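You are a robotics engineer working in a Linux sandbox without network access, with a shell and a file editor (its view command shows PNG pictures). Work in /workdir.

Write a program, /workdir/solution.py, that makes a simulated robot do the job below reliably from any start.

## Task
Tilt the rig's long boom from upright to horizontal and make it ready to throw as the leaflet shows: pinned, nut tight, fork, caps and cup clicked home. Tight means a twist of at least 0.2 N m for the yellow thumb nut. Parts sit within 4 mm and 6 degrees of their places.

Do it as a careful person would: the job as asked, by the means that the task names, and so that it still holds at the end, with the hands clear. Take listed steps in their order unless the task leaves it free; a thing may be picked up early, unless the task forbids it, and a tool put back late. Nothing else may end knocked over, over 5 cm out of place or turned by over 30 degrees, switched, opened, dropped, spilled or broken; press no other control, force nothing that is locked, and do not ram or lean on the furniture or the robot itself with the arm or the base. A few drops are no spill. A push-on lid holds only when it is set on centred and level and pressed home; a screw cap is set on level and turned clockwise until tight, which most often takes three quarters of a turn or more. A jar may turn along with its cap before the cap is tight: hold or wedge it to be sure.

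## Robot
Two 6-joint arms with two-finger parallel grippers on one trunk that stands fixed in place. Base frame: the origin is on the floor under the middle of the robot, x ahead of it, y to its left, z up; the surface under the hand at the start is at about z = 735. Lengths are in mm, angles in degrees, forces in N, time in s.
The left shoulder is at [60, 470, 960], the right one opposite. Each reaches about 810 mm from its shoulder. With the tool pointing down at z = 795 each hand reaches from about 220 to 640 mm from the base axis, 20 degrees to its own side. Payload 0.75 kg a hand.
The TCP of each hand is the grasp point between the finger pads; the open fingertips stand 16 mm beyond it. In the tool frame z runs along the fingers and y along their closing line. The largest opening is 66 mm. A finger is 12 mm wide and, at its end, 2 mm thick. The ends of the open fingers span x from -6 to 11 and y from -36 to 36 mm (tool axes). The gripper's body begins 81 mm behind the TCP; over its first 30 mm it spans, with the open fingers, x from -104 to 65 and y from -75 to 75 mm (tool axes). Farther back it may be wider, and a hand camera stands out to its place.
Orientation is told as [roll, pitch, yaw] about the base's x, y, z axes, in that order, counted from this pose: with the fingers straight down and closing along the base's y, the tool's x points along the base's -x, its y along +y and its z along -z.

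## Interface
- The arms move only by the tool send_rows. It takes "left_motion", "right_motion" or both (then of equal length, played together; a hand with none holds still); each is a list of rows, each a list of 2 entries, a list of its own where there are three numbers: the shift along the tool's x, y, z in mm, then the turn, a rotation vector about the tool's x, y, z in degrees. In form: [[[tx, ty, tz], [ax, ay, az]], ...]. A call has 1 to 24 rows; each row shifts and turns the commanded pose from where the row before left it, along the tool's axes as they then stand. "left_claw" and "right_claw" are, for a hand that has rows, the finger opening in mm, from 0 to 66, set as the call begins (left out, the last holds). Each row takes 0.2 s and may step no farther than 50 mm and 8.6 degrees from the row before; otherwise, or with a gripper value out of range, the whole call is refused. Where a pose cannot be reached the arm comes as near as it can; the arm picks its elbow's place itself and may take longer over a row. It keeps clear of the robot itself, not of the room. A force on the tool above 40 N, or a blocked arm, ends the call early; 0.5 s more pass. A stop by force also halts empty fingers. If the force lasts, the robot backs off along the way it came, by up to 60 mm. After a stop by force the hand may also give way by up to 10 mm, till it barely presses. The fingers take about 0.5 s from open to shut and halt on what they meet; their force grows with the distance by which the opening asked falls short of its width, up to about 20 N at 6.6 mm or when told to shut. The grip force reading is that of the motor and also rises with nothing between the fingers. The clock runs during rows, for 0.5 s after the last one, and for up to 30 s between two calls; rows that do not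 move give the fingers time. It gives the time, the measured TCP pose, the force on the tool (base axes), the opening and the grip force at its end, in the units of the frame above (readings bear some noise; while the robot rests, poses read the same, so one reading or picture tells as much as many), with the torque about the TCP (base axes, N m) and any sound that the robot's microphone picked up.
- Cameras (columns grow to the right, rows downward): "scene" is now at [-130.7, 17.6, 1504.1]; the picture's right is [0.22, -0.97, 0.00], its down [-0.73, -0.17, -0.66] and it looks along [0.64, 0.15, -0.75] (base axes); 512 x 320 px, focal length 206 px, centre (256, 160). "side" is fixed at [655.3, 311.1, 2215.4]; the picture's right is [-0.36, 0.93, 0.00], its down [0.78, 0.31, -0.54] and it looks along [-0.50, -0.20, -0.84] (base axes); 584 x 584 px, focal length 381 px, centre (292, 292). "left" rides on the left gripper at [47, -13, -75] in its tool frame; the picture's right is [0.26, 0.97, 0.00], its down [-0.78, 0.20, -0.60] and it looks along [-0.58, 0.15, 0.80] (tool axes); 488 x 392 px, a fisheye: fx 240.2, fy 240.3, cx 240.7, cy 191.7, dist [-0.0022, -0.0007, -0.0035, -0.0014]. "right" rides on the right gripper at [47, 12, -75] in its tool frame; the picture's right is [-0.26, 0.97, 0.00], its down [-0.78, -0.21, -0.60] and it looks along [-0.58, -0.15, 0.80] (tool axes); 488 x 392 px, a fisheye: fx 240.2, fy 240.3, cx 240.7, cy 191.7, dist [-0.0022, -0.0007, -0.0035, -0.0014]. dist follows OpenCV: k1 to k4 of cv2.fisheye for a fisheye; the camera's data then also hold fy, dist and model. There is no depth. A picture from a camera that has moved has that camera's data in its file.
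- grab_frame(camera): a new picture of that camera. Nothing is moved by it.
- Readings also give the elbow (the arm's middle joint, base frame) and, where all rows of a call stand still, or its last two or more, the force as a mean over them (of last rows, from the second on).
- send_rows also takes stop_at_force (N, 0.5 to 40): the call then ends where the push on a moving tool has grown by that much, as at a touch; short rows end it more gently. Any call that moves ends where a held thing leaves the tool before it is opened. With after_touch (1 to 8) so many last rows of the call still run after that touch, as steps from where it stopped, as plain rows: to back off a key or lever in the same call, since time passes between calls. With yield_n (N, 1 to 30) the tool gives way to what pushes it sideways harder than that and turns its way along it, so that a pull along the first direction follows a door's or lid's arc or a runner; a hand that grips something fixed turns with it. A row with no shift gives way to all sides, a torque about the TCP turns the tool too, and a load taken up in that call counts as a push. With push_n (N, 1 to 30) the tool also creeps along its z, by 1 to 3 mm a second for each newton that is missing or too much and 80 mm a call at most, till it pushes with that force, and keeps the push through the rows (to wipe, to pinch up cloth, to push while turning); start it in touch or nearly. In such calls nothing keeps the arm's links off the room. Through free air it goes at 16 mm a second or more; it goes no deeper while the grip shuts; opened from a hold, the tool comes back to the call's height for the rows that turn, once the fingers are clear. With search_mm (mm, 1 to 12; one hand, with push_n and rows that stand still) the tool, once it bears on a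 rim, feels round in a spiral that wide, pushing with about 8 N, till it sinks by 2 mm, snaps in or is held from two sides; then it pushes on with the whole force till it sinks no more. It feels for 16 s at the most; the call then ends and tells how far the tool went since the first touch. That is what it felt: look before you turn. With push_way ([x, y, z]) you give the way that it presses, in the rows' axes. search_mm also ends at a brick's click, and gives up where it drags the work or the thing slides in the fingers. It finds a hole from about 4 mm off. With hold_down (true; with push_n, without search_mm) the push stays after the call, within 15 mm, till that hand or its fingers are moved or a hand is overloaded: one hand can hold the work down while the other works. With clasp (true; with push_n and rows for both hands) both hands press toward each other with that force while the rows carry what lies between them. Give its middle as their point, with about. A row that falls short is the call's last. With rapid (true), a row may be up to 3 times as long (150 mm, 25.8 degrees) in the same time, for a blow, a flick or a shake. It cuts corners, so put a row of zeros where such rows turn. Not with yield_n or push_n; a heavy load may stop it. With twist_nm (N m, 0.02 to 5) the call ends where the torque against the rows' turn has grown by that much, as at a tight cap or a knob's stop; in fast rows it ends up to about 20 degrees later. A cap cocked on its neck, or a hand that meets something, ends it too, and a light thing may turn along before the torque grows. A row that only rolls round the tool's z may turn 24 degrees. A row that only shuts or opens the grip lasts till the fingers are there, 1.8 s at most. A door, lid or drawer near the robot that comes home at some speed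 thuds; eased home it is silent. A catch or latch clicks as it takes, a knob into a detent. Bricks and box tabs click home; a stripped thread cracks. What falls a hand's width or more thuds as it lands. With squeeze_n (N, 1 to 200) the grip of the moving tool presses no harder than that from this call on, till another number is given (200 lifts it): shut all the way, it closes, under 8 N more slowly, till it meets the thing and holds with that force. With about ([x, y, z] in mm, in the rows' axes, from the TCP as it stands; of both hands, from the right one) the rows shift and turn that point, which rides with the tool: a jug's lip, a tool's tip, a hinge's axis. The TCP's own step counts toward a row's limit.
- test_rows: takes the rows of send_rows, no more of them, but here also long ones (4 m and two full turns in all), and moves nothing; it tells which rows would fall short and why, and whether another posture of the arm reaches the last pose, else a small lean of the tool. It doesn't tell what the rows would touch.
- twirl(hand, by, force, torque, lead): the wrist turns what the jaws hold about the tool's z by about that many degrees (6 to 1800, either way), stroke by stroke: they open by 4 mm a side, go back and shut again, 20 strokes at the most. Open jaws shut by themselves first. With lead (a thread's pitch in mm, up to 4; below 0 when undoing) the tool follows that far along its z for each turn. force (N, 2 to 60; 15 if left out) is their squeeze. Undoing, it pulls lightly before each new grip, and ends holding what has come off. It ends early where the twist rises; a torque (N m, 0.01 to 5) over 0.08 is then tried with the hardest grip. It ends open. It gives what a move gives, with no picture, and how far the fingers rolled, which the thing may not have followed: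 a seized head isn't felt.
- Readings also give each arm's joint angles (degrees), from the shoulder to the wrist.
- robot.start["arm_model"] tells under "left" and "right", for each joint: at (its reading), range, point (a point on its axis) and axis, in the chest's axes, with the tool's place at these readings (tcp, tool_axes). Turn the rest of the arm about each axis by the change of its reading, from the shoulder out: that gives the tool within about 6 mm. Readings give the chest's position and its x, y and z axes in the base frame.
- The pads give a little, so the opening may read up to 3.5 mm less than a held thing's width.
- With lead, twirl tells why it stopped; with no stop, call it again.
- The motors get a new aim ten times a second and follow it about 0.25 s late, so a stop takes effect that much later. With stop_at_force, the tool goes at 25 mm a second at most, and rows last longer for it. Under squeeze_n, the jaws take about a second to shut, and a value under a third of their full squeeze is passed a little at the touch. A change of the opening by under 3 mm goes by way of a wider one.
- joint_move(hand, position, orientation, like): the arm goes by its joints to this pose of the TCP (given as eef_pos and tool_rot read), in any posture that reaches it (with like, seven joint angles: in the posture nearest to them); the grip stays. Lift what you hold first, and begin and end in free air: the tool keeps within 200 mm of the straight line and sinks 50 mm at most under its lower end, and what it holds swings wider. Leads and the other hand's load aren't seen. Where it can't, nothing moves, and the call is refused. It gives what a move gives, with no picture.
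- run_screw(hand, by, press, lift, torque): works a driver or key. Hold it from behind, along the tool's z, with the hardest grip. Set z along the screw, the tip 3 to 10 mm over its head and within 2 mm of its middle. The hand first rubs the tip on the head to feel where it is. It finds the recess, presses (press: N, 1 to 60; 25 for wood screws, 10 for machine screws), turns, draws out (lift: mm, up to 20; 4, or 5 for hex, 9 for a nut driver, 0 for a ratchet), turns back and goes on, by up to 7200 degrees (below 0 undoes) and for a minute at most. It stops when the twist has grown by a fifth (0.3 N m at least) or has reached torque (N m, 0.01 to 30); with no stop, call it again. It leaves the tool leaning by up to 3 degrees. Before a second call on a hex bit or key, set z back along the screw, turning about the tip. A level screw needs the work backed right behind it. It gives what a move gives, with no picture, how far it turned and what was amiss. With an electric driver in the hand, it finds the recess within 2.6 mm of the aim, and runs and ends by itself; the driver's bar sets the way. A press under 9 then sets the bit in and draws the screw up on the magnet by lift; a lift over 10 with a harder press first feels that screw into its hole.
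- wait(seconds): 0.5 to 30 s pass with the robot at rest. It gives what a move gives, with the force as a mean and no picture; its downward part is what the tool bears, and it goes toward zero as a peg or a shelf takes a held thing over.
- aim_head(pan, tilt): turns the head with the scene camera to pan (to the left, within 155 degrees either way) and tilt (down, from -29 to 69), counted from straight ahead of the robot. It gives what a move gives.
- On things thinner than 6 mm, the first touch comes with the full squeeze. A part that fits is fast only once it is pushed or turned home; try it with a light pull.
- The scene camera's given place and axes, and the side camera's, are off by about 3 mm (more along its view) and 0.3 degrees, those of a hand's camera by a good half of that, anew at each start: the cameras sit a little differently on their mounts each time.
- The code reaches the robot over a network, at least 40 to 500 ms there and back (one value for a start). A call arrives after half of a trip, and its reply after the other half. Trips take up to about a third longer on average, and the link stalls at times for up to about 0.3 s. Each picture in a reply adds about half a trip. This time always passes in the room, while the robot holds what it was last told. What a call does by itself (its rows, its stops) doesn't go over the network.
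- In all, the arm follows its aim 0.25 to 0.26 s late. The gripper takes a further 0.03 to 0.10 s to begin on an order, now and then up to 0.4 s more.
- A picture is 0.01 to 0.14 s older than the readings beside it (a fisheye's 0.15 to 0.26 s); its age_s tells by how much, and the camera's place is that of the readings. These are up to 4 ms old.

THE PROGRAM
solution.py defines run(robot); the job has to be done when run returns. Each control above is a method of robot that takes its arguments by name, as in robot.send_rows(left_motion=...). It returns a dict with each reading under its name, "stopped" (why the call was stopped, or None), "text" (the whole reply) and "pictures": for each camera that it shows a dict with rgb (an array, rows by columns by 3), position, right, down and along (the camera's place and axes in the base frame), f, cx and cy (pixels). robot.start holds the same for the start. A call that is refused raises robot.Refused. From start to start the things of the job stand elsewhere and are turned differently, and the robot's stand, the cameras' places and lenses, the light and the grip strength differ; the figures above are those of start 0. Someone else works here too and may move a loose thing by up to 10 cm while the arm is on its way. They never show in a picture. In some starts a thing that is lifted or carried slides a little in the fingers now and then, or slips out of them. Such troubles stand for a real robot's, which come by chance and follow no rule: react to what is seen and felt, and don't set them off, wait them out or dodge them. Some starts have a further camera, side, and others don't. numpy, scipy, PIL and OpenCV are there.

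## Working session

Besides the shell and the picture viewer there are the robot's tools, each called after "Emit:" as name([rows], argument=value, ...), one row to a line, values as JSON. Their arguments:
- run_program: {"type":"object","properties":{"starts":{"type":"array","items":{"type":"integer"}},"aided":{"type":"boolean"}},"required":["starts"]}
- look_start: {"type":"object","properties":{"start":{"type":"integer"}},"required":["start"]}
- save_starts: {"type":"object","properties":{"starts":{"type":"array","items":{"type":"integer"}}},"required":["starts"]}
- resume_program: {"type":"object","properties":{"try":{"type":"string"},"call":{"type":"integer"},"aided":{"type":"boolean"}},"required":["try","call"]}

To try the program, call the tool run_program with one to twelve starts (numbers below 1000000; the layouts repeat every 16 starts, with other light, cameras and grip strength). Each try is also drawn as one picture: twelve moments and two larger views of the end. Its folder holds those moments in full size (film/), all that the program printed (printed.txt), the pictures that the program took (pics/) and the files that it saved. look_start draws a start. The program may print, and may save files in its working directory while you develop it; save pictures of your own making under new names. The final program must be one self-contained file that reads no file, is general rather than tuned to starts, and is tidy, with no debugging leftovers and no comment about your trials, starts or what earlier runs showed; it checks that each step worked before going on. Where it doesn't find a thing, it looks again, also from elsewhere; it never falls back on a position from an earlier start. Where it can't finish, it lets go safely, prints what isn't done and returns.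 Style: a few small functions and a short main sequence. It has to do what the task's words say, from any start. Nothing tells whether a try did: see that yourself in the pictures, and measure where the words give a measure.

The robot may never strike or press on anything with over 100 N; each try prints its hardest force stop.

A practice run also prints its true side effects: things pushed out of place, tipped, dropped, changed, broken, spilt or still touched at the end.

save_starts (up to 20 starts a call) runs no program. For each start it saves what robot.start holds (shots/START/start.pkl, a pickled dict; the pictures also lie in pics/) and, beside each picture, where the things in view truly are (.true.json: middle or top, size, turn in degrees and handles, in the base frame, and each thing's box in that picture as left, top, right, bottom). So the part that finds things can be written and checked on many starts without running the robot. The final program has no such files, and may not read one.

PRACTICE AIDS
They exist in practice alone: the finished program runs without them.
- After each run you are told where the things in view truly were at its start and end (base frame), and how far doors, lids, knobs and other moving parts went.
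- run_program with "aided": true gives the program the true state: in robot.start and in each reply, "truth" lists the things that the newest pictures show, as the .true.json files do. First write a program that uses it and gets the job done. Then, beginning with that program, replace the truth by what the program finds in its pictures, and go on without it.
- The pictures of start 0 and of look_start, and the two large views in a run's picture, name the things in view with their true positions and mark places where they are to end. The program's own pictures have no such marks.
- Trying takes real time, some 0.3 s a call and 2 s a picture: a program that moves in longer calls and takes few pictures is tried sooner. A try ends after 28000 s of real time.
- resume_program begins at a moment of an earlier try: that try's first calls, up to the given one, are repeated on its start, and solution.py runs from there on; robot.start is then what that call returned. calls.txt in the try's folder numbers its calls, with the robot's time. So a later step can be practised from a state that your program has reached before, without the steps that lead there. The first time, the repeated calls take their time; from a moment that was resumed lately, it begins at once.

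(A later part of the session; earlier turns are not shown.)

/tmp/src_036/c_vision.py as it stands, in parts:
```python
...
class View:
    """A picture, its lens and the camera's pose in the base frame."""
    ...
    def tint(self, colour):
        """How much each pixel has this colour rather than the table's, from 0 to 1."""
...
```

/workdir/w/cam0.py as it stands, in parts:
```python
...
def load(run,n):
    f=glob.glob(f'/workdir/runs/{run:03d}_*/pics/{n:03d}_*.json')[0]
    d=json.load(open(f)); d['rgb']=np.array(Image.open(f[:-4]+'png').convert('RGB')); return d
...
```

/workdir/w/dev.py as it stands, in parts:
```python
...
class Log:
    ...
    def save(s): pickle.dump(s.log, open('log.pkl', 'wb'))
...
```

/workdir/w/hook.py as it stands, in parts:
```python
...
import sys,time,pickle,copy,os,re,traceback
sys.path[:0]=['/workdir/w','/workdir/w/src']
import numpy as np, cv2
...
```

View /tmp/m.png

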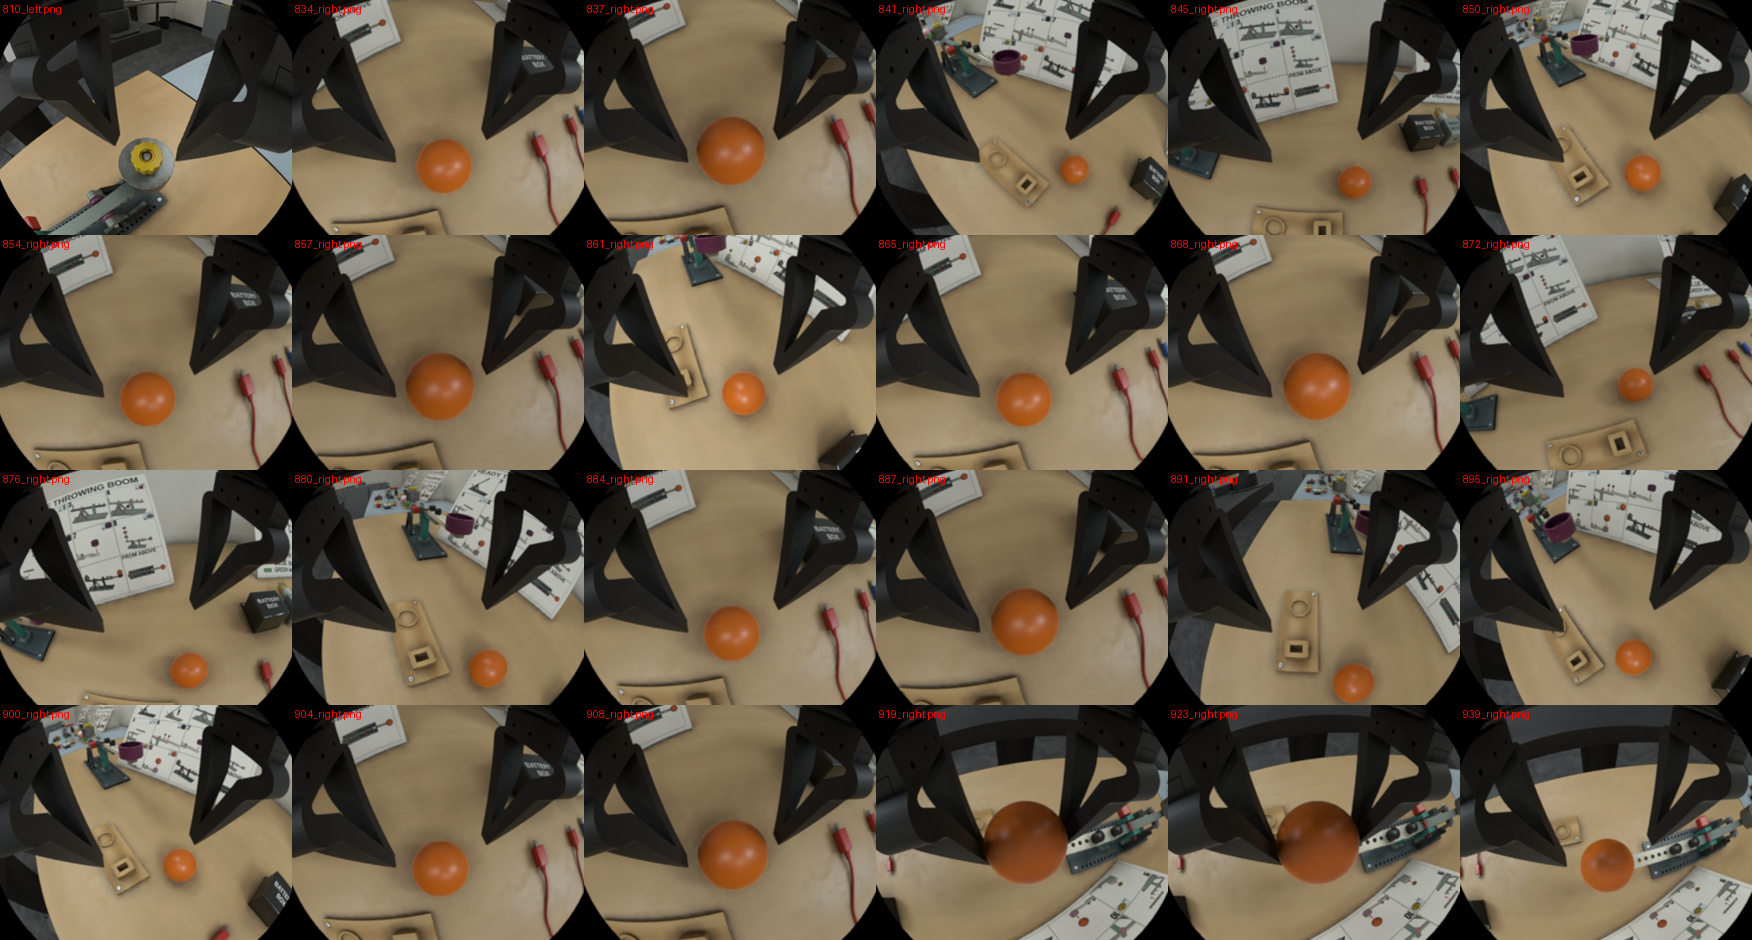

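```bash
cd /workdir/w; sed -n 40,235p src/f_see.py
```

```text
    return sample(image, view.pixels(points)).mean(axis=1)


def likeness(world, view, part):
    """How much each pixel speaks for a part. Where the dark rig shows, black says less."""
    tint = view.tint(part.shape.colour)
    if part.shape.colour != BLACK:
        return tint
    return np.where(view.outline(world.rig.shape, world.rig.pose), 0.55 * tint, tint)


def guesses(world, view, part, seed):
    """Poses in which the part covers the seed, and as much of its colour as it can."""
    rng, found, pixel = np.random.default_rng(0), [], view.pixels(seed)
    image = cv2.GaussianBlur(np.where(view.free, likeness(world, view, part), np.float32(0.5)), (0, 0), 0.8)
    grounds = {world.ground(seed + d) for d in (0, 20 * X, -20 * X, -50 * X, 20 * Y, -20 * Y)}
    for rest, ground in itertools.product(part.rests, grounds):
        body, spins = carry(rest, part.shape.inner), part.round and abs(rest[2, 2]) > 0.9
        yaws = np.zeros(1) if spins else np.arange(0, 360, min(20, 500 / part.shape.size))
        places = view.on_level(pixel, ground + body[:, 2:]) - body @ np.swapaxes(spin(2, yaws), 1, 2)
        places = np.c_[places.reshape(-1, 3), np.repeat(yaws, len(body))]
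        for k in peaks(cover(view, image, body, places), places / [40, 40, 1, 60], 1 if spins else 3):
            place = places[k]
            for spread in (4, 2, 1):
                tried = place + rng.normal(size=(60, 4)) * spread * [1, 1, 0, 0 if spins else 50 / part.shape.size]
                scores = cover(view, image, body, tried)
                place = tried[np.argsort(-scores)[:5]].mean(axis=0)
            T = pose(place[:3]) @ turn(Z * place[3]) @ rest
            if world.ground(carry(T, part.shape.middle)) == ground:
                found.append((scores.max(), T))
    best = max([score for score, _ in found], default=0)
    return [T for score, T in found if score > max(0.75 * best, 0.42)]


def sharpness(view, point):
    """Pixels to the millimetre."""
    return view.focal[0] / np.linalg.norm(point - view.pose[:3, 3])


def judge(view, shape, T, blockers):
    """How well the picture bears out a shape at this pose in colour and edges, how much of it shows, and the edges it explains."""
    local, scale, tint = inv(view.pose) @ T, sharpness(view, carry(T, shape.middle)), view.tint(shape.colour)
    trace, inner = Trace(view, shape, local, blockers, 2), carry(local, shape.inner)
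    rim, inner = trace.weight * (trace.kind == 1), inner[view.open_to(inner, blockers)]
    if rim.sum() < 1 or len(inner) < 5:
        return 0.0, 0.0, 0.0
    spill = rim @ sample(tint, [trace.pixels + trace.normal * np.clip(4 * scale, 2, 7)])[0] / rim.sum()
    colour = sample(tint, [view.project(inner)]).mean() - 0.8 * spill
    colour, share = np.clip(colour / 0.8, 0, 1), trace.share(local)
    return colour * share / 0.75, trace.shown, colour * (share - 0.3) * trace.weight.sum()


def refine(world, view, part, T):
    """The judgement of the pose near this one that best fits the picture's edges, and that pose."""
    middle, back = carry(T, part.shape.middle), inv(view.pose)
    blockers = world.blockers(view.pose, middle, part.shape.size, [part])
    reach = round(np.clip(4 * sharpness(view, middle), 2, 8))
    x = fit([(view, part.shape, lambda x: back @ on_table(T, x), lambda x: blockers)], (4, 4, 8), reaches=(reach, 2))[0]
    return (*judge(view, part.shape, on_table(T, x), blockers), on_table(T, x))


def best_merit(view, point):
    return np.interp(sharpness(view, point), (0, 0.3, 1.2), (0, 0.1, 1))


def sighting(world, view, part, starts, least=0.4):
    """The merit of the best fit from these poses, which is 0 if the picture bears out none, and its pose.

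    A row of holes also fits a hole or two out of step, so the best fits are tried again from there.
    """
    fits = [refine(world, view, part, T) for T in starts]
    for quality, _, _, T in sorted(fits, key=lambda one: -one[2])[:3]:
        step = T[:3, :3] @ part.pitch * [1, 1, 0]
        if quality > least and np.linalg.norm(step) > 5:
            fits += [refine(world, view, part, moved(T, k * step)) for k in (-2, -1, 1, 2)]
    fits = [(explained * part.odds(T) if explained > 0 else quality - 1, quality, shown, T) for quality, shown, explained, T in fits
            if quality > least and shown > 0.35
            and world.gap(part.shape, moved(T, 2 * Z), [other for other in world.loose() if other is part or other.merit < CLEAR], 0) > -4]
    _, quality, shown, T = max(fits, key=lambda one: one[0], default=(0, 0, 0, SAME))
    return (min(quality, 1) * shown) ** 2 * best_merit(view, T[:3, 3]), T


def seeds(world, view, part):
    """Places on the table where a patch of a part's colour and breadth stands out, the clearest first."""
    grid, blur = table_grid(2) + 7 * Z, 0.17 * min(np.sort(part.shape.high - part.shape.low)[1], 40)
    top = sample(np.pad(likeness(world, view, part) * view.free, 1), view.pixels(grid) + 1)
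    patch = cv2.GaussianBlur(top, (0, 0), blur / 1.4) - 0.8 * cv2.GaussianBlur(top, (0, 0), blur * 2.5)
    tops = (patch > 0.15) & (patch == cv2.dilate(patch, np.ones((7, 7), np.uint8)))
    found, back = grid[tops][np.argsort(-patch[tops])], inv(view.pose)
    found = found[world.in_zone(found, -10) & (np.linalg.norm(found - world.rig.pose[:3, 3], axis=1) < world.range)]
    return found[view.open_to(carry(back, found + 3 * unit(view.pose[:3, 3] - found)),
                              [(thing.shape, back @ thing.pose, 1) for thing in world.sure([part])])]


def track(world, view, part, afresh):
    """Whether a part shows where it was. Its pose is bettered, or forgotten if it is plainly gone."""
    middle = part.middle()
    shown = Trace(view, part.shape, inv(view.pose) @ part.pose, world.blockers(view.pose, middle, part.shape.size, [part]), 0).shown
    if shown < 0.35 or (best_merit(view, middle) * shown < 0.6 * part.merit and not afresh):
        return False
    least = 0.25 if part.merit > 0.3 else 0.4
    merit, T = sighting(world, view, part, [part.pose])
    if afresh or merit == 0 or part.merit < 0.5 * best_merit(view, middle) * shown:
        merit, T = sighting(world, view, part, [part.pose] + guesses(world, view, part, middle), least)
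    if merit > 0.7 * part.merit or (merit > CLEAR and (afresh or np.linalg.norm(T[:3, 3] - part.pose[:3, 3]) > 6)):
        part.pose, part.merit = T, merit
    elif merit > 0 and afresh:
        part.pose = T
    elif merit == 0 and shown > 0.65 and sharpness(view, middle) > 0.6:
        part.lose()
    return merit > 0


def notice(world, view, parts, afresh=None):
    """Bring the places of these loose parts up to date, and look for those that are missing or doubtful. Returns those that show."""
    shown = [part for part in parts if part.pose is not None and track(world, view, part, part is afresh)]
    for part in sorted(parts, key=lambda part: (part.shape.colour in (BLACK, WHITE, GREY), -part.shape.size, part.merit)):
        if part.merit >= 2 * CLEAR:
            continue
        tried = []
        for seed in seeds(world, view, part):
            wanted = part.merit * (1 if part.merit < CLEAR else 1.6)
            if len(tried) < 4 and best_merit(view, seed) > wanted and all(np.linalg.norm(seed - other) > 0.6 * part.shape.size for other in tried):
                tried.append(seed)
                merit, T = sighting(world, view, part, guesses(world, view, part, seed))
                if merit > wanted and not world.taken(part, T):
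                    part.pose, part.merit = T, merit
                    shown.append(part)
                if part.merit > 0.5 * best_merit(view, seed):
                    break
    return shown


def locate(world, arm):
    """Correct the arm's errors, and the boom's tilt, by what its camera shows of the rig."""
    view, guess = arm.view, arm.view.pose
    places = {world.rig: lambda x: world.rig.pose, world.boom: lambda x: world.boom_at(world.tilt + x[6])}

    def terms(camera):
        def term(thing):
            near = world.sure([thing, world.leaflet, world.stand])
            return view, thing.shape, lambda x: inv(camera(x)) @ places[thing](x), lambda x: [
                (other.shape, inv(camera(x)) @ other.pose, 1.0) for other in near]
        return [term(thing) for thing in places]

    def search(spread):
        far = np.linalg.norm(world.rig.middle() - guess[:3, 3])
        limit = 2 * np.sqrt(np.trace(spread[3:, 3:]) + np.trace(spread[:3, :3]) / (far * RAD) ** 2)
        local = [inv(guess) @ thing.pose for thing in places]
        traces = [Trace(view, thing.shape, T, reach=0) for thing, T in zip(places, local)]
        if sum(trace.weight.sum() for trace in traces) < 40:
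            return []
        turns = swings(view, traces, local, min(limit, 8), 4 if limit > 4 else 1) if limit > 2 else []
        return [(np.r_[0, 0, 0, swing, 0], (8, 5, 3, 2)) for swing in turns] + [(np.zeros(7), (6, 3, 2))]

    amount, (change,) = arm.learn(lambda error: arm.tool(error=error) @ arm.lens(error), terms, search, [0.3])
    world.set_boom(world.tilt + change)
    arm.sightings += amount > 150
    arm.aimed()
    return amount


def look(world, arm, parts=(), afresh=None):
    """Take a picture with the hand's camera and learn from it. Returns those of the loose parts that show."""
    view = arm.photo()
    locate(world, arm)
    return notice(world, view, parts, afresh)


def outlook(world, arm, a, points):
    """How sharply the camera would show each point from this posture."""
    view = copy.copy(arm.view)
    view.pose = arm.tool(a) @ arm.lens()
    back, rays = inv(view.pose), view.pose[:3, 3] - points
    far = np.linalg.norm(rays, axis=1)
    seen = view.open_to(carry(back, points + 6 * unit(rays)), [(thing.shape, back @ thing.pose, 0) for thing in world.known() if thing.fixed])
    return seen * view.focal[0] / far * np.clip(rays[:, 2] / far / 0.6, 0.2, 1)


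def vantage(world, arm, points, weights, distance):
    """A posture, well clear of everything, from which the camera shows the most of these points, and its worth."""
    rng, n = world.rng, 500
    targets = points[rng.choice(len(points), n, p=weights / weights.sum())]
    heading = np.arctan2(*(targets - arm.shoulder)[:, 1::-1].T) / RAD + rng.normal(size=n) * 35
    R = spin(2, heading) @ spin(1, -rng.uniform(-15, 45, n)) @ DOWN @ spin(2, rng.normal(size=n) * 35)
    sight = unit(np.c_[rng.uniform(-0.45, 0.45, n), rng.uniform(-0.65, -0.1, n), np.ones(n)]) * distance * rng.uniform(0.8, 1.6, (n, 1))
    T = np.tile(np.eye(4), (n, 1, 1))
    T[:, :3, :3], T[:, :3, 3] = R, targets - np.einsum("nij,nj->ni", R, carry(arm.lens(), sight))
    postures = arm.angles(T)
    postures = postures[(strain(postures) < 2) & (T[:, 2, 3] > world.ceiling() + 50)][:130]
    marks = carry(world.rig.pose, world.rig.shape.points[::25])
    worths = []
    for a in postures:
        sharp = np.minimum(outlook(world, arm, a, np.vstack([points, marks])) * distance / arm.view.focal[0], 1)
        worth = sharp[:len(points)] ** 2 @ weights / weights.sum() * (0.6 + 0.4 * min(2 * sharp[len(points):].mean(), 1))
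        worths.append(worth * np.exp(-0.1 * strain(a) - np.linalg.norm(a - arm.a) / 700))
```

```bash
cd /workdir/w; cat src/c_vision.py; cat ../runs/036_start137/pics/837_right.json
```

```text
from b_models import *


# ---------------------------------------------------------------- pictures

class View:
    """A picture, its lens and the camera's pose in the base frame."""

    def __init__(self, picture):
        self.rgb = np.asarray(picture["rgb"], np.float32)
        self.smooth = cv2.GaussianBlur(self.rgb, (0, 0), 0.6)
        self.focal = np.array([picture["f"], picture.get("fy", picture["f"])], float)
        self.centre = np.array([picture["cx"], picture["cy"]], float) - 0.5
        self.dist = picture.get("dist")
        axes = Rotation.from_matrix(np.array([picture["right"], picture["down"], picture["along"]]).T)
        self.pose = pose(picture["position"], axes.as_matrix())
        self.fingers, self.tints = [], {}
        lit = cv2.morphologyEx((self.smooth.max(axis=2) > 5).astype(np.uint8), cv2.MORPH_CLOSE, np.ones((9, 9), np.uint8))
        self.usable = cv2.erode(lit, np.ones((9, 9), np.uint8), borderValue=0) > 0

    def bent(self, theta):
        return theta * (1 + sum(k * theta ** (2 * i + 2) for i, k in enumerate(self.dist)))

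    def project(self, points):
        """Pixels of points given in the camera's frame."""
        if self.dist is None:
            return points[..., :2] / np.maximum(points[..., 2:], 1e-3) * self.focal + self.centre
        r = np.maximum(np.hypot(points[..., 0], points[..., 1]), 1e-9)
        scale = self.bent(np.minimum(np.arctan2(r, points[..., 2]), 1.6)) / r
        return points[..., :2] * scale[..., None] * self.focal + self.centre

    def pixels(self, points):
        return self.project(carry(inv(self.pose), points))

    def rays(self, pixels):
        """Directions in the base frame."""
        flat = (np.asarray(pixels, float) - self.centre) / self.focal
        r = np.maximum(np.linalg.norm(flat, axis=-1, keepdims=True), 1e-9)
        theta = np.arctan(r) if self.dist is None else r
        for _ in range(0 if self.dist is None else 4):
            theta = theta + r - self.bent(np.minimum(theta, 1.4)) - np.maximum(theta - 1.4, 0)
        return np.concatenate([flat / r * np.sin(theta), np.cos(theta)], axis=-1) @ self.pose[:3, :3].T

    def on_level(self, pixels, height):
        rays = self.rays(pixels)
        return self.pose[:3, 3] + rays * (height - self.pose[2, 3]) / np.minimum(rays[..., 2:], -1e-3)

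    def inside(self, pixels):
        col, row = np.round(pixels).astype(int).T
        rows, cols = self.usable.shape
        return (col >= 0) & (col < cols) & (row >= 0) & (row < rows) & self.usable[np.clip(row, 0, rows - 1), np.clip(col, 0, cols - 1)]

    def open_to(self, points, blockers=()):
        """Which points, in the camera's frame, show in the picture; blockers are shapes with poses in that frame."""
        seen = self.inside(self.project(points)) & (points[:, 2] > 1)
        for shape, T, grow in list(blockers) + self.fingers:
            if seen.any():
                back = inv(T)
                seen[seen] = ~shape.hides(back[:3, 3], carry(back, points[seen]), grow)
        return seen

    def hues(self):
        """Each pixel's colour and lightness, balanced on the table's wood."""
        grid = np.mgrid[4:self.rgb.shape[1]:6, 4:self.rgb.shape[0]:6].reshape(2, -1).T
        ground, (red, green, blue) = self.on_level(grid, TABLE), self.smooth[grid[:, 1], grid[:, 0]].T
        wood = (ground[:, 0] > 220) & (ground[:, 0] < 750) & (np.abs(ground[:, 1] + 100) < 600) & (green > 45)
        wood &= (red > 1.2 * blue) & (red < 2.6 * blue) & (red > green) & (red < 1.5 * green)
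        white = np.median(np.c_[red, green, blue][wood], axis=0) if wood.sum() > 20 else np.array([190, 155, 112])
        level = np.log(self.smooth * (np.array([200, 165, 120]) / white).astype(np.float32) + 12)
        return level[..., ::2] - level[..., 1:2], level.mean(axis=2) - 5.136

    def tint(self, colour):
        """How much each pixel has this colour rather than the table's, from 0 to 1."""
        if colour not in self.tints:
            hue, light = self.hues
            way = np.subtract(colour, WOOD, dtype=np.float32)
            span = np.linalg.norm(way)
            off = hue - np.float32(WOOD)
            along, across = off @ way / span ** 2, off @ (way[::-1] * np.float32([1, -1])) / span
            if colour == BLACK:
                tint = np.clip((-0.5 - light) / 0.5, 0, 1) * np.exp(-(across / 0.18) ** 4)
            elif colour in (GREY, WHITE):
                tint = np.interp(along, (0.15, 0.75, 1.45, 1.85), (0, 1, 1, 0)) * np.exp(-(across / 0.09) ** 4)
                tint *= np.interp(light, (-1.6, -1.2, 0.22, 0.36) if colour == GREY else (-0.75, -0.1, 2, 3), (0, 1, 1, 0.7))
            else:
                tint = np.clip(1.4 * along - 0.1, 0, 1) * np.exp(-(across / (0.08 + 0.25 * span * np.maximum(along, 0))) ** 4)
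            if colour in GLARE:
                tint = np.maximum(tint, np.exp(-(np.linalg.norm(hue - GLARE[colour], axis=2) / 0.09) ** 4))
            self.tints[colour] = tint.astype(np.float32)
        return self.tints[colour]

    def odd(self):
        """How unlike the table's wood each pixel is, from 0 to 1."""
        hue, light = self.hues
        off = hue - np.float32(WOOD)
        return np.clip(np.maximum(np.linalg.norm(off, axis=2) / 0.12 - 0.6, -light / 0.2 - 3), 0, 1)

    def free(self):
        """The pixels that the hand leaves free."""
        free = self.usable.copy()
        for shape, T, _ in self.fingers:
            free &= ~self.outline(shape, self.pose @ T, 2)
        return free

    def outline(self, shape, T, grow=0):
        """The pixels that a shape at pose T in the base frame covers."""
        mask = np.zeros(self.usable.shape, np.uint8)
        for cloud in shape.clouds:
            points = carry(inv(self.pose) @ T, cloud)
            pixels = self.project(points[points[:, 2] > 0.1 * np.abs(points[:, :2]).max(axis=1)])
            if len(pixels) > 2:
                cv2.fillConvexPoly(mask, cv2.convexHull(np.round(pixels * 8).astype(np.int32)), 1, shift=3)
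        return cv2.dilate(mask, np.ones((2 * grow + 1,) * 2, np.uint8)) > 0


def sample(image, pixels):
    pixels = np.asarray(pixels, np.float32)
    return cv2.remap(image, pixels[..., 0], pixels[..., 1], cv2.INTER_LINEAR, borderMode=cv2.BORDER_REPLICATE)


class Trace:
    """The visible edges of a shape at pose T in the camera's frame, and the picture's edges near each of them."""

    def __init__(self, view, shape, T, blockers=(), reach=4.0):
        self.view, self.colour, eye = view, shape.colour, inv(T)[:3, 3]
        rows = shape.facing(eye)
        rows = rows[rows[:, 10] >= 0]
        rows = rows[~shape.hides(eye, rows[:, :3] + 0.5 * unit(eye - rows[:, :3]), 0.25, rows[:, 11].astype(int))]
        seen = view.open_to(carry(T, rows[:, :3]), blockers)
        rows, self.shown = rows[seen], seen.sum() / max(len(seen), 1)
        self.points, self.kind = rows[:, :3], rows[:, 10]
        self.pixels = view.project(carry(T, self.points))
        along = (view.project(carry(T, self.points + 0.1 * rows[:, 3:6])) - self.pixels) * 10
        out = view.project(carry(T, self.points + 0.1 * rows[:, 6:9])) - self.pixels
        self.normal = unit(np.c_[along[:, 1], -along[:, 0]])
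        self.normal *= np.where(np.sum(self.normal * out, 1) < 0, -1, 1)[:, None]
        sharp = np.clip(2.4 * view.focal[0] / np.linalg.norm(self.points - eye, axis=1) - 0.7, 0.01, 1)
        self.weight = np.minimum(np.linalg.norm(along, axis=1) * rows[:, 9] / 4, 1) * np.choose(self.kind.astype(int), [0.3, 1, sharp])
        if len(rows) and reach:
            self.search(reach)

    def profile(self, reach):
        """The strength of the picture's edges across each sample, every half pixel."""
        steps = np.arange(-reach - 1, reach + 1.01, 0.5)
        line = self.pixels[:, None] + self.normal[:, None] * steps[:, None]
        side = self.normal[:, None, ::-1] * [0.6, -0.6]
        colours = (sample(self.view.smooth, line + side) + sample(self.view.smooth, line - side)) / 2
        change = colours[:, 2:] - colours[:, :-2]
        size = np.where((self.kind == 2)[:, None], np.maximum(change.mean(axis=2), 0), np.sqrt(np.mean(change ** 2, axis=2)))
        return size / (colours.mean(axis=(1, 2))[:, None] + 25)

    def search(self, reach):
        size = self.profile(reach)
        left, mid, right = size[:, :-2], size[:, 1:-1], size[:, 2:]
        peak = np.where((mid > left) & (mid >= right), mid, 0)
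        place = np.arange(-reach, reach + 0.01, 0.5) + 0.25 * np.clip((right - left) / np.maximum(2 * mid - left - right, 1e-6), -1, 1)
        if self.colour is not None:
            within = sample(self.view.tint(self.colour), self.pixels[:, None] + self.normal[:, None] * (place[..., None] - 2))
            peak = peak * np.where((self.kind == 1)[:, None], np.clip(2 * within, 0.1, 1), 1)
        best = np.argsort(-peak, axis=1)[:, :3]
        self.places = np.take_along_axis(place, best, 1)
        peak = np.take_along_axis(peak, best, 1)
        self.strength = peak ** 2 / (peak ** 2 + 0.035 ** 2) * np.sqrt(peak / np.maximum(peak[:, :1], 1e-6))

    def misfit(self, T, width):
        """Each sample's distance from its edge in pixels, its weight, and its slope by a twist of the shape."""
        at = carry(T, self.points)
        pixels = self.view.project(at)
        off = np.sum((pixels - self.pixels) * self.normal, 1)[:, None] - self.places
        trust = self.strength / (1 + (off / width) ** 2) ** 2
        pick = np.arange(len(off)), trust.argmax(axis=1)
        push = np.stack([np.sum((self.view.project(at + 0.05 * axis) - pixels) * self.normal, 1) for axis in T[:3, :3].T], 1) * 20
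        return off[pick], trust[pick] * self.weight, np.c_[push, np.cross(self.points, push) * RAD]

    def share(self, T):
        """The share of the visible edges that the picture bears out."""
        return self.misfit(T, 1.5)[1].sum() / self.weight.sum() if len(self.points) else 0.0


PIXEL_NOISE = 0.7


def fit(terms, prior, start=None, reaches=(6, 3, 2)):
    """Fit parameters x to pictures. A term is (view, shape, x -> pose in the camera's frame, x -> blockers).

    prior holds the spread of each parameter about zero, or is an information matrix.
    Returns x, the information that the pictures gave, the share of edges borne out, and their amount.
    """
    prior = np.diag(1 / np.square(prior, dtype=float)) if np.ndim(prior) == 1 else prior
    x = np.zeros(len(prior)) if start is None else np.array(start, float)
    for reach in reaches:
        traces = [(Trace(view, shape, place(x), blockers(x), reach), place) for view, shape, place, blockers in terms]
        traces = [(trace, place) for trace, place in traces if len(trace.points)]
        chains = [slope(lambda v, back=inv(place(x)): small_twist(back @ place(v)), x) for _, place in traces]
        for width in np.geomspace(reach, max(reach / 3, 1.0), 4):
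            told, pull = np.zeros_like(prior), -prior @ x
            for (trace, place), chain in zip(traces, chains):
                off, weight, rate = trace.misfit(place(x), width)
                rate = rate @ chain
                told += rate.T @ (rate * weight[:, None]) / PIXEL_NOISE ** 2
                pull -= rate.T @ (off * weight) / PIXEL_NOISE ** 2
            x = x + np.linalg.solve(told + prior, pull)
    amount = sum(trace.weight.sum() for trace, _ in traces)
    return x, told, sum(trace.share(place(x)) * trace.weight.sum() for trace, place in traces) / max(amount, 1e-6), amount


def small_twist(T):
    return np.r_[T[:3, 3], np.array([T[2, 1] - T[1, 2], T[0, 2] - T[2, 0], T[1, 0] - T[0, 1]]) / (2 * RAD)]


def edge_maps(view, blur):
    """How strong the picture's edges are across each of eight directions."""
    dx, dy = (cv2.Sobel(view.smooth, cv2.CV_32F, *order) / 8 for order in ((1, 0), (0, 1)))
    level = cv2.GaussianBlur(view.smooth.mean(axis=2), (0, 0), 3) + 25
    maps = []
    for a in np.arange(8) * np.pi / 8:
        across, along = (np.mean((dx * np.cos(b) + dy * np.sin(b)) ** 2, axis=2) / level ** 2 for b in (a, a + np.pi / 2))
        size = np.maximum(across - along, 0) / (across + along + 0.04 ** 2) * view.usable
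        size = cv2.GaussianBlur(size.astype(np.float32), (0, 0), blur)
        maps.append(size - 0.7 * cv2.GaussianBlur(size, (0, 0), 6))
    return np.array(maps)


def few(traces, places, count):
    """Some evenly spread edge samples, in the camera's frame, and which of the eight directions each faces."""
    points = np.vstack([carry(T, trace.points) for trace, T in zip(traces, places)])
    normal, weight = np.vstack([t.normal for t in traces]), np.concatenate([t.weight for t in traces])
    keep = np.searchsorted(np.cumsum(weight), np.linspace(0, weight.sum(), count + 2)[1:-1])
    return points[keep].astype(np.float32), np.round(np.arctan2(normal[keep, 1], normal[keep, 0]) * 8 / np.pi).astype(int) % 8


def agreement(view, maps, points, way):
    """How well each set of points lies on the picture's edges."""
    pixels = view.project(points)
    col, row = (np.clip(np.round(pixels[..., k]), 0, maps.shape[2 - k] - 1).astype(int) for k in (0, 1))
    return maps[way, row, col].mean(axis=1)


def peaks(scores, places, count):
    """The best few of the scores whose places lie more than 1 apart."""
    scores, found = np.array(scores), []
    for _ in range(count):
        found.append(scores.argmax())
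        scores[np.linalg.norm(places - places[found[-1]], axis=1) < 1] = -np.inf
    return found


def swings(view, traces, places, limit, count=4):
    """Turns of the camera, best first, that lay the traced shapes on the picture's edges."""
    maps, (points, way) = edge_maps(view, 1.2), few(traces, places, 400)
    flat, roll = np.arange(-limit, limit + 0.01, 0.45), np.arange(-limit, limit + 0.01, 1.5)
    grid = np.array([v for v in itertools.product(flat, flat, roll) if np.linalg.norm(v) <= 1.1 * limit])
    turns = grid @ between(Z, points.mean(axis=0))[:3, :3].T
    scores = [agreement(view, maps, points @ Rotation.from_rotvec(some, degrees=True).as_matrix().astype(np.float32), way)
              for some in np.array_split(turns, 1 + len(turns) // 1000)]
    return turns[peaks(np.concatenate(scores), grid * [1, 1, 0.3], count)]


def on_table(T, x):
    """A pose after a slide and a turn on the table."""
    return moved(pose(T[:3, 3], turn(Z * x[2])[:3, :3] @ T[:3, :3]), (x[0], x[1], 0))


def sweep(view, shapes, spots, yaws, blockers=()):
    """The pose on the table at which these shapes, each at its own offset, best lie on the picture's edges."""
    maps, back, middle, scores = edge_maps(view, 1.3), inv(view.pose), spots.mean(axis=0), []
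    offsets = ((spots - middle) @ view.pose[:3, :3]).astype(np.float32)
    for yaw in yaws:
        places = [back @ pose(middle) @ turn(Z * yaw) @ T for _, T in shapes]
        points, way = few([Trace(view, shape, T, reach=0) for (shape, _), T in zip(shapes, places)], places, 90)
        scores.append(agreement(view, maps, points + offsets[:, None], way))
    grid, fits = np.array([(*spot[:2], yaw) for yaw in yaws for spot in spots]), []
    for k in peaks(np.concatenate(scores), grid / [25, 25, 12], 10):
        start = on_table(shift(z=TABLE), grid[k])
        terms = [(view, shape, lambda x, T=T: back @ on_table(start, x) @ T, lambda x: blockers) for shape, T in shapes]
        x, _, share, _ = fit(terms, (30, 30, 10), reaches=(4, 3, 2))
        fits.append((share, on_table(start, x)))
    return max(fits, key=lambda found: found[0])
{"position": [458.6, -282.5, 868.1], "right": [0.3182, 0.948, -0.005], "down": [0.8768, -0.2923, 0.3818], "along": [0.3605, -0.1259, -0.9242], "f": 240.2, "cx": 240.7, "cy": 191.7, "fy": 240.3, "dist": [-0.0022, -0.0007, -0.0035, -0.0014], "model": "fisheye", "age_s": 0.17}
```

```bash
cd /workdir/w; grep -n -i "ORANGE\|GLARE\|WOOD =\|WOOD," src/b_models.py; grep -n -i -A6 "def ball\|class Ball\|class Sphere" src/b_models.py | head -40
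cat > /tmp/bt.py <<'E'
import sys,json,glob
sys.path[:0]=['/workdir/w/src']
from h_work import *
from PIL import Image
def V(s,n):
    p=json.load(open(f'/workdir/runs/036_start{s}/pics/{n}_right.json')); p['rgb']=np.array(Image.open(f'/workdir/runs/036_start{s}/pics/{n}_right.png').convert('RGB')); return View(p)
ims=[]
import os
print([os.path.basename(f)[:4] for f in sorted(glob.glob('/workdir/runs/036_start132/pics/*.png'))[-22:]])
for s,n in [(137,834),(137,837),(137,857),(137,868),(137,908),(140,1009),(140,1012),(140,1033),(132,843),(136,811)]:
    v=V(s,n); t=v.tint(ORANGE); r=v.smooth
    m=(r[...,0]>1.9*r[...,1])&(r[...,1]>1.8*r[...,2])&(r[...,0]>60)
    m=cv2.erode(m.astype(np.uint8),np.ones((5,5),np.uint8))>0
    hue,l=v.hues
    print(s,n,m.sum(),np.percentile(hue[m],[10,50,90],axis=0).round(2).tolist(),'tint',t[m].mean().round(2))
    ims.append(np.vstack([v.rgb,np.repeat(t[...,None]*255,3,2)])[::2,::2])
Image.fromarray(np.vstack([np.hstack(ims[:5]),np.hstack(ims[5:])]).astype(np.uint8)).save('/tmp/m.png')
E
python - < /tmp/bt.py
```

```text
8:WOOD, BLACK, GREY, WHITE = (0.18, -0.29), (0.06, -0.1), (0.04, -0.07), (0.04, -0.11)
10:GLARE = {PINK: (0.2, 0.02), YELLOW: (0.12, -0.45)}  # how a glossy face looks where it mirrors the light
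['703_', '722_', '744_', '761_', '786_', '789_', '793_', '797_', '801_', '805_', '809_', '814_', '818_', '821_', '825_', '829_', '836_', '840_', '843_', '853_', '857_', '872_']Traceback (most recent call last):
  File "<stdin>", line 11, in <module>
NameError: name 'ORANGE' is not defined
```

View /tmp/m.png

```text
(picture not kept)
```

```bash
cd /workdir/w; sed -n 5,12p src/b_models.py; grep -n -i "ball" src/*.py | head -30; sed -n '/^def pick/,/^def /p' src/h_work.py; sed -n '/^def in_hand/,/^def /p' src/f_see.py;  sed -n 235,314p src/f_see.py; cat hook.py | sed -n 1,200p | head -150
```

```text
# The rig's frame lies on the table under the pivot, and the boom's at the pivot; the long arm points along -y.
# A colour is (log red / green, log blue / green) in a picture balanced on the table's wood.

WOOD, BLACK, GREY, WHITE = (0.18, -0.29), (0.06, -0.1), (0.04, -0.07), (0.04, -0.11)
PINK, YELLOW = (0.46, 0.16), (0.2, -0.95)
GLARE = {PINK: (0.2, 0.02), YELLOW: (0.12, -0.45)}  # how a glossy face looks where it mirrors the light
SAME = np.eye(4)
SPECK = Shape().box((-2, 2), (-2, 2), (-2, 2), drawn=False)
src/a_geom.py:1:"""Ready the throwing boom: fork, boom, pin, extension, caps, cup, discs, nut and ball.
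src/a_geom.py:162:    def ball(self, centre, radius):
src/a_geom.py:221:    """The outline of a cylinder's side, or of a ball, as seen from the eye."""
src/b_models.py:70:    return s.rod((10, 0, 0), (47.3, 0, 0), 2.85, (None, None)).ball((47.3, 0, 0), 2.85)
src/b_models.py:200:    ball = Thing("ball", Shape((0.6, -0.74)).ball((0, 0, 0), 26), (SAME,), spun, [((0, 0, 0), Y, 52, 0)])
src/b_models.py:201:    return [fork, pin, extension, *caps, cup, *discs, nut, ball]
src/e_world.py:42:            "cap": (self.boom, (0, -148 - 36 * k, 16), 8.3), "cup": (extension, PEG, 7.9), "ball": (cup, (0, 0, 40.6), 10),
src/g_plan.py:78:    return barred + aslant * (0.6 if part.name in ("fork", "ball") else 2) + leaning * (3 if part.name in ("disc", "nut") else 1)
src/h_work.py:269:    if part.name == "ball":
def pick(world, arm, part, hold, tool):
    reach_for(world, arm, part, hold, tool)
    grip(arm, part, part.holds[1][hold])
    arm.in_hand = arm.gripped = square(part, inv(arm.tool()) @ part.pose, hold)
    arm.held, arm.hold, arm.load, arm.stops = part, hold, part.mass, 0
    arm.move(arm.line(moved(arm.tool(), Z * 30)))


def aim(arm, T, tool):
        worths.append(worth * np.exp(-0.1 * strain(a) - np.linalg.norm(a - arm.a) / 700))
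    for k in np.argsort(worths)[::-1]:
        if world.room(arm, postures[k], 66, enough=40) >= 35:
            return postures[k], worths[k]
    return None, 0.0


def go(world, arm, goal, claw=None):
    """Take the arm through free air to a posture, after the other arm has made way."""
    for other in world.arms:
        if other is not arm and other.body.pose is None:
            park(world, other)
    travel(world, arm, goal, claw)


def travel(world, arm, goal, claw=None):
    if arm.adrift:
        arm.anchor()
    path = route(world, arm, goal, max(arm.opening, claw or 0))
    arm.move(path, 25 if arm.held else 36, claw=claw)
    arm.anchor()


def park(world, arm):
    if np.abs(arm.a - arm.home).max() > 6:
        travel(world, arm, arm.home)


def inspect(world, points, arms):
    """Look at these points from the best place that one of these arms reaches. Returns that arm."""
    goal, worth, arm = max([(*vantage(world, arm, points, np.ones(len(points)), 230), arm) for arm in arms], key=lambda one: one[1])
    if worth > 0:
        go(world, arm, goal, 66)
    look(world, arm, world.loose())
    return arm


def survey(world, parts, near=None, merit=CLEAR, looks=12):
    """Look round the table, first near this place, till these parts have shown clearly."""
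    if all(part.merit >= merit for part in parts):
        return
    points = table_grid(30).reshape(-1, 3) + 12 * Z
    points = points[world.in_zone(points, 5) & (np.linalg.norm(points - world.rig.pose[:3, 3], axis=1) < world.range)]
    points = points[[world.gap(SPECK, pose(point), world.loose(), 0) >= 0 for point in points]]
    unseen = np.exp(-np.linalg.norm(points - (world.rig.middle() if near is None else near), axis=1) / (400 if near is None else 100))
    for _ in range(looks):
        missing = [part for part in parts if part.merit < merit]
        if not missing:
            return
        hints = np.array([part.middle() for part in missing if part.pose is not None]).reshape(-1, 3)
        weights = np.r_[unseen / unseen.sum() * (len(missing) - len(hints) + 0.1), np.ones(len(hints))]
        choices = [(*vantage(world, arm, np.vstack([points, hints]), weights, 230), arm) for arm in world.arms if not arm.held]
        goal, worth, arm = max(choices, key=lambda one: one[1] * (1 if np.abs(one[2].a - one[2].home).max() < 6 else 1.3))
        if worth > 0:
            go(world, arm, goal, 66)
            look(world, arm, world.loose())
            unseen *= 1 - 0.9 * np.minimum(outlook(world, arm, arm.a, points) / 0.8, 1) ** 2


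def begin(robot):
    """Clear the head's view, find the rig and the parts, and let each arm learn its errors."""
    world = World([Arm(robot, side) for side in ("left", "right")])
    for arm in world.arms:
        arm.learn_mount()
        arm.anchor()
        T = arm.tool()
        arm.follow([arm.angles(pose((240, T[1, 3] - 60 * arm.sign, max(T[2, 3], 1010)), T[:3, :3])), arm.home])
    for pan, tilt in ((0, 52), (12, 46), (-12, 58)):
        robot.aim_head(pan=pan, tilt=tilt)
        view = View(robot.grab_frame(camera="scene")["pictures"]["scene"])
        if find_fixtures(world, view):
            break
    else:
        raise Trouble("the rig is not to be seen")
    notice(world, view, world.parts)
    for arm, _ in itertools.product(world.arms, range(5)):
        if arm.sightings < 2:
            inspect(world, carry(world.rig.pose, world.rig.shape.points[::12]), [arm])
    survey(world, world.parts)
    return world
"debug hooks: wrap functions of the src modules"
import sys,time,pickle,copy,os,re,traceback
sys.path[:0]=['/workdir/w','/workdir/w/src']
import numpy as np, cv2
from dev import Log
MODS=[]
def wrap(name,after=None,before=None):
    mods=[m for n,m in sys.modules.items() if re.match(r'[a-z]_[a-z]+$',n) and hasattr(m,name) and '/w/src' in getattr(m,'__file__','')]
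    f=getattr(mods[0],name)
    def g(*a,**k):
        t=time.time(); c=before(*a,**k) if before else None
        r=f(*a,**k)
        if after: after(r,time.time()-t,c,*a,**k)
        return r
    for m in mods: setattr(m,name,g)
OUT=[None]
def say(*a):
    if OUT[0] is None: OUT[0]=open('trace.txt','a')
    print(*a,file=OUT[0],flush=True)
N=[0]; WORLD=[None]
def overlay(world,arm,tag='',view=None):
    import f_see as S
    from mod1 import draw
    from PIL import Image
    v=view or arm.view; B=S.inv(v.pose); N[0]+=1; f=v.fingers
    items=[(t.shape,B@t.pose,[(o.shape,B@o.pose,-.3) for o in world.known([t,world.stand])]) for t in world.known([world.stand])]
    im=(255*(np.clip(v.rgb,0,255)/255)**.8).astype(np.uint8); im=cv2.resize(im,None,fx=2,fy=2,interpolation=cv2.INTER_CUBIC)
    def dots(sh,T,bl,col):
        for u in S.Trace(v,sh,T,bl,0).pixels: cv2.circle(im,tuple(np.round(((u+.5)*2-.5)*8).astype(int)),5,col,-1,cv2.LINE_AA,3)
    for sh,T,bl in items: dots(sh,T,bl,(0,255,0))
    if arm and arm.held:
        v.fingers=f[:1]; dots(arm.held.shape,S.inv(arm.lens())@arm.in_hand,[],(0,255,255)); v.fingers=f
    Image.fromarray(im[::-1,::-1] if v.dist is not None else im).save(f'o{N[0]:03d}.jpg',quality=88); return N[0]
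import h_work as _S
ARMK=('error','doubt','way','trim','load','a','command','mount','in_hand','gripped','sightings','opening','adrift','hold','snaps','pops')
def checkpoint(name,world,extra=None,quiet=False):
    R=world.arms[0].robot; n=len(R.log)-1+R.__dict__.get('offset',0)
    st=dict(things=[(t.pose,t.fixed,t.merit) for t in world.things],tumbled=[t.tumbled for t in world.things],tilt=world.tilt,zone=world.zone,call=n,extra=extra,
            arms=[({k:getattr(a,k,None) for k in ARMK},world.things.index(a.held) if a.held else None) for a in world.arms])
    pickle.dump(st,open(f'cp_{name}.pkl','wb'))
    if not quiet: say('== checkpoint',name,'call',n)
def start_no(): return int(re.search(r'start(\d+)',os.getcwd()).group(1))
def restore(robot,run,start,name):
    st=pickle.load(open(f'/workdir/runs/{run:03d}_start{start}/cp_{name}.pkl','rb'))
    class R: Refused=Exception
    R.start=pickle.load(open(f'/workdir/shots/{start%16}/start.pkl','rb'))
    W=_S.World([_S.Arm(R,x) for x in ('left','right')])
    for t,(p,f,m) in zip(W.things,st['things']): t.pose,t.fixed,t.merit=p,f,m
    for t,x in zip(W.things,st.get('tumbled',())): t.tumbled=x
    W.tilt,W.zone=st['tilt'],st['zone']; g=_S.table_grid(7).reshape(-1,3); W.edge=_S.carry(_S.inv(W.rig.pose),g[W.in_zone(g)])[:,1].max()
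    for a,(d,h) in zip(W.arms,st['arms']):
        a.__dict__.update(d); a.trim=a.trim if len(a.trim)==2 else a.trim[:0:-1]; a.robot=robot; a.held=None if h is None else W.things[h]
    if robot is not None: robot.offset=st['call']
    return W,st['extra']
def wrap_method(cls,name,after=None,before=None):
    f=getattr(cls,name)
    def g(*a,**k):
        t=time.time(); c=before(*a,**k) if before else None
        r=f(*a,**k)
        if after: after(r,time.time()-t,c,*a,**k)
        return r
    setattr(cls,name,g)
def notes(text): return [l for l in text.split('\n') if l and not l.startswith(('t:','left_','right_','chest','head','stops so far','left joints','right joints'))]
def standard(S):
    S.print=lambda *a: (say('!!!',*a),print(*a))
    from sv import true_parts
    def looked(r,dt,c,world,arm,parts=(),afresh=None):
        tp=true_parts(start_no(),world); WORLD[0]=world
        say('look',arm.side,overlay(world,arm) if not arm.held else '','%.1fs'%dt,arm.a.round(),' '.join('%s%s %.2f:%.0f'%(p.name[:3],'*'*(p in r),p.merit,min([np.linalg.norm(p.middle()-q) for n,q,y in tp if n==p.name]+[999])) for p in parts if p.pose is not None))
    wrap('look',looked)
    wrap('locate',lambda r,dt,c,world,arm: checkpoint('v%d'%(N[0]+1),world,(arm.side,len(arm.robot.log)-1),True))
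    wrap('locate',lambda r,dt,c,world,arm: say(' locate %.0f'%r,S.untwist(S.inv(c)@arm.view.pose).round(1),'tilt %.2f'%world.tilt),lambda world,arm:arm.view.pose.copy())
    wrap('feel',lambda r,dt,c,arm: say(' feel',overlay(WORLD[0],arm),S.untwist(S.inv(S.PADS)@arm.in_hand@S.inv(arm.gripped)@S.PADS).round(1),'%.0f/%.0f'%r[0][:2],'%.0f/%.0f'%max(x[:2] for x in r[1]),'SLID'*(arm.in_hand is not r[0][2])))
    wrap('refit',lambda r,dt,c,world,arm,part,T,*a: say(' refit',part.name,S.untwist(S.inv(T)@r[0]).round(1),'%.2f %.2f %.0f'%r[1:]))
    wrap('pick',None,lambda world,arm,part,hold,tool: say('pick',part.name,arm.side,S.untwist(part.holds[0][hold]).round(),arm.angles(tool).round()))
    wrap('relay',lambda r,dt,c,world,part,*a: say('relay',part.name,'%.1f'%r[0],'%.0fs'%dt))
    def followed(r,dt,c,arm,path,step=40,*a,**k):
        T=arm.tool(path[-1]); rp=arm.reply
        say('   mv',(T[:3,3]-c[:3,3]).round(1),'miss',arm.miss(T,(4,0,12)).round(1),'dq',np.array2string(path[-1]-arm.a,precision=2),arm.way.astype(int),'F',rp[arm.side+'_wrist_force'],'o',arm.opening,*notes(arm.reply['text']))
    wrap_method(S.Arm,'follow',followed,lambda arm,*a,**k: arm.tool())
    G=[None]
    def glide0(arm,T,point,way,short,*a): G[0]=(T,point,way); say('  glide',short[0][0],arm.miss(T,point).round(1),'rot',S.untwist(S.inv(arm.tool())@T)[3:].round(1))
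    wrap_method(S.Arm,'glide',lambda r,*a,**k: say('  glide ->',r),glide0)
    wrap_method(S.Arm,'nudge',lambda r,dt,c,arm,p,d,*a: say('    n',d.round(1),arm.miss(*G[0][:2]).round(1),'%.0f'%arm.borne(),*notes(arm.reply['text'])))
    PR=[None]
    def press0(arm,*a): PR[0]=arm.tool(); say('  press from',arm.miss(*G[0][:2]).round(1) if G[0] else '',arm.reply[arm.side+'_wrist_force'],arm.a.round(),arm.way); return arm.tool()[:3,3]
    def press1(r,dt,c,arm,*a): PR[0]=None; say('   pressed',r,(arm.tool()[:3,3]-c).round(1),arm.reply[arm.side+'_wrist_force'],'o',arm.opening)
    wrap_method(S.Arm,'press',press1,press0)
    wrap_method(S.Arm,'send',lambda r,dt,c,arm,*a,**k: PR[0] is not None and say('    s',(-arm.miss(PR[0],(4,0,12))).round(1),np.round(arm.reply[arm.side+'_wrist_force']).astype(int),*notes(arm.reply['text'])))
    wrap_method(S.Arm,'relax',lambda r,dt,c,arm,*a: say('   relax',(arm.tool()[:3,3]-c).round(1),arm.reply[arm.side+'_wrist_force'],'o',arm.opening,*notes(arm.reply['text'])),lambda arm,*a:arm.tool()[:3,3])
    wrap_method(S.Arm,'seek',lambda r,dt,c,arm,*a: say('   seek',arm.miss(*G[0][:2]).round(1),'%.0fs'%(arm.reply['t']-c),arm.reply[arm.side+'_wrist_force'],*[l[:110] for l in notes(arm.reply['text'])]),lambda arm,*a: arm.reply['t'])
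    wrap_method(S.Arm,'anchor',lambda r,dt,c,arm: say('   anchor',(arm.tool()[:3,3]-c).round(1),'REFUSED'*arm.adrift),lambda arm:arm.tool()[:3,3])
    def wrung(r,dt,c,arm):
        say('  wring %.2f'%r,'lag %.1f'%(arm.command-arm.a)[5],'j6 %.0f'%arm.a[5],'o',arm.opening,arm.reply[arm.side+'_wrist_force'],*notes(arm.reply['text']))
    wrap_method(S.Arm,'wring',wrung)
    def called(r,dt,c,arm,control,**k):
        if 'heard' in arm.reply['text']: say('  HEARD',arm.side,[l for l in arm.reply['text'].split('\n') if l.startswith('heard')],k.get(arm.side+'_claw'),arm.opening)
        if arm.reply['stopped']: say('  STOP',arm.side,control,arm.a.round(),arm.reply[arm.side+'_wrist_force'],arm.reply[arm.side+'_wrist_torque'],arm.reply['stopped'][:130])
    wrap_method(S.Arm,'call',called)
    def tried(r,dt,c,world,step,*things):
        PR[0]=None
        if step is not S.bring_forward: checkpoint(step.__name__+''.join(str(world.parts.index(t)) for t in things),world,quiet=True)
        say('== end',r,'t %.0f'%max(a.reply['t'] for a in world.arms),'call',len(world.arms[0].robot.log)-1,'tilt %.1f'%world.tilt); world.arms[0].robot.save()
    wrap('attempt',tried,lambda world,step,*things: say('#####',step.__name__,*[t.name for t in things]))
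    init=S.Trouble.__init__
    def troubled(self,*a): say('  TROUBLE',*a); init(self,*a)
    S.Trouble.__init__=troubled
    for n in ('reach_for','grip','line_up','lead_in','let_go','set_down','put_aside','pinch'):
        if hasattr(S,n): wrap(n,lambda r,dt,c,*a,n=n,**k: say('<',n,r if np.ndim(r)==0 else np.round(r,1) if np.ndim(r)==1 else '','%.0fs'%dt),lambda *a,n=n,**k: say('>',n))

def revisit(run,start,n):
    "the world as it was just after locating picture n, and the arm"
    W,(side,i)=restore(None,run,start,f'v{n}'); arm=W.arms[side=='right']
    L=pickle.load(open(f'/workdir/runs/{run:03d}_start{start}/log.pkl','rb')); P=L[i][2]['pictures']
    if isinstance(P,str): P=pickle.load(open(f'/workdir/runs/{run:03d}_start{start}/{P}','rb'))
    arm.view=_S.View(P[side])
    for a in W.arms: a.aimed()
    return W,arm
```

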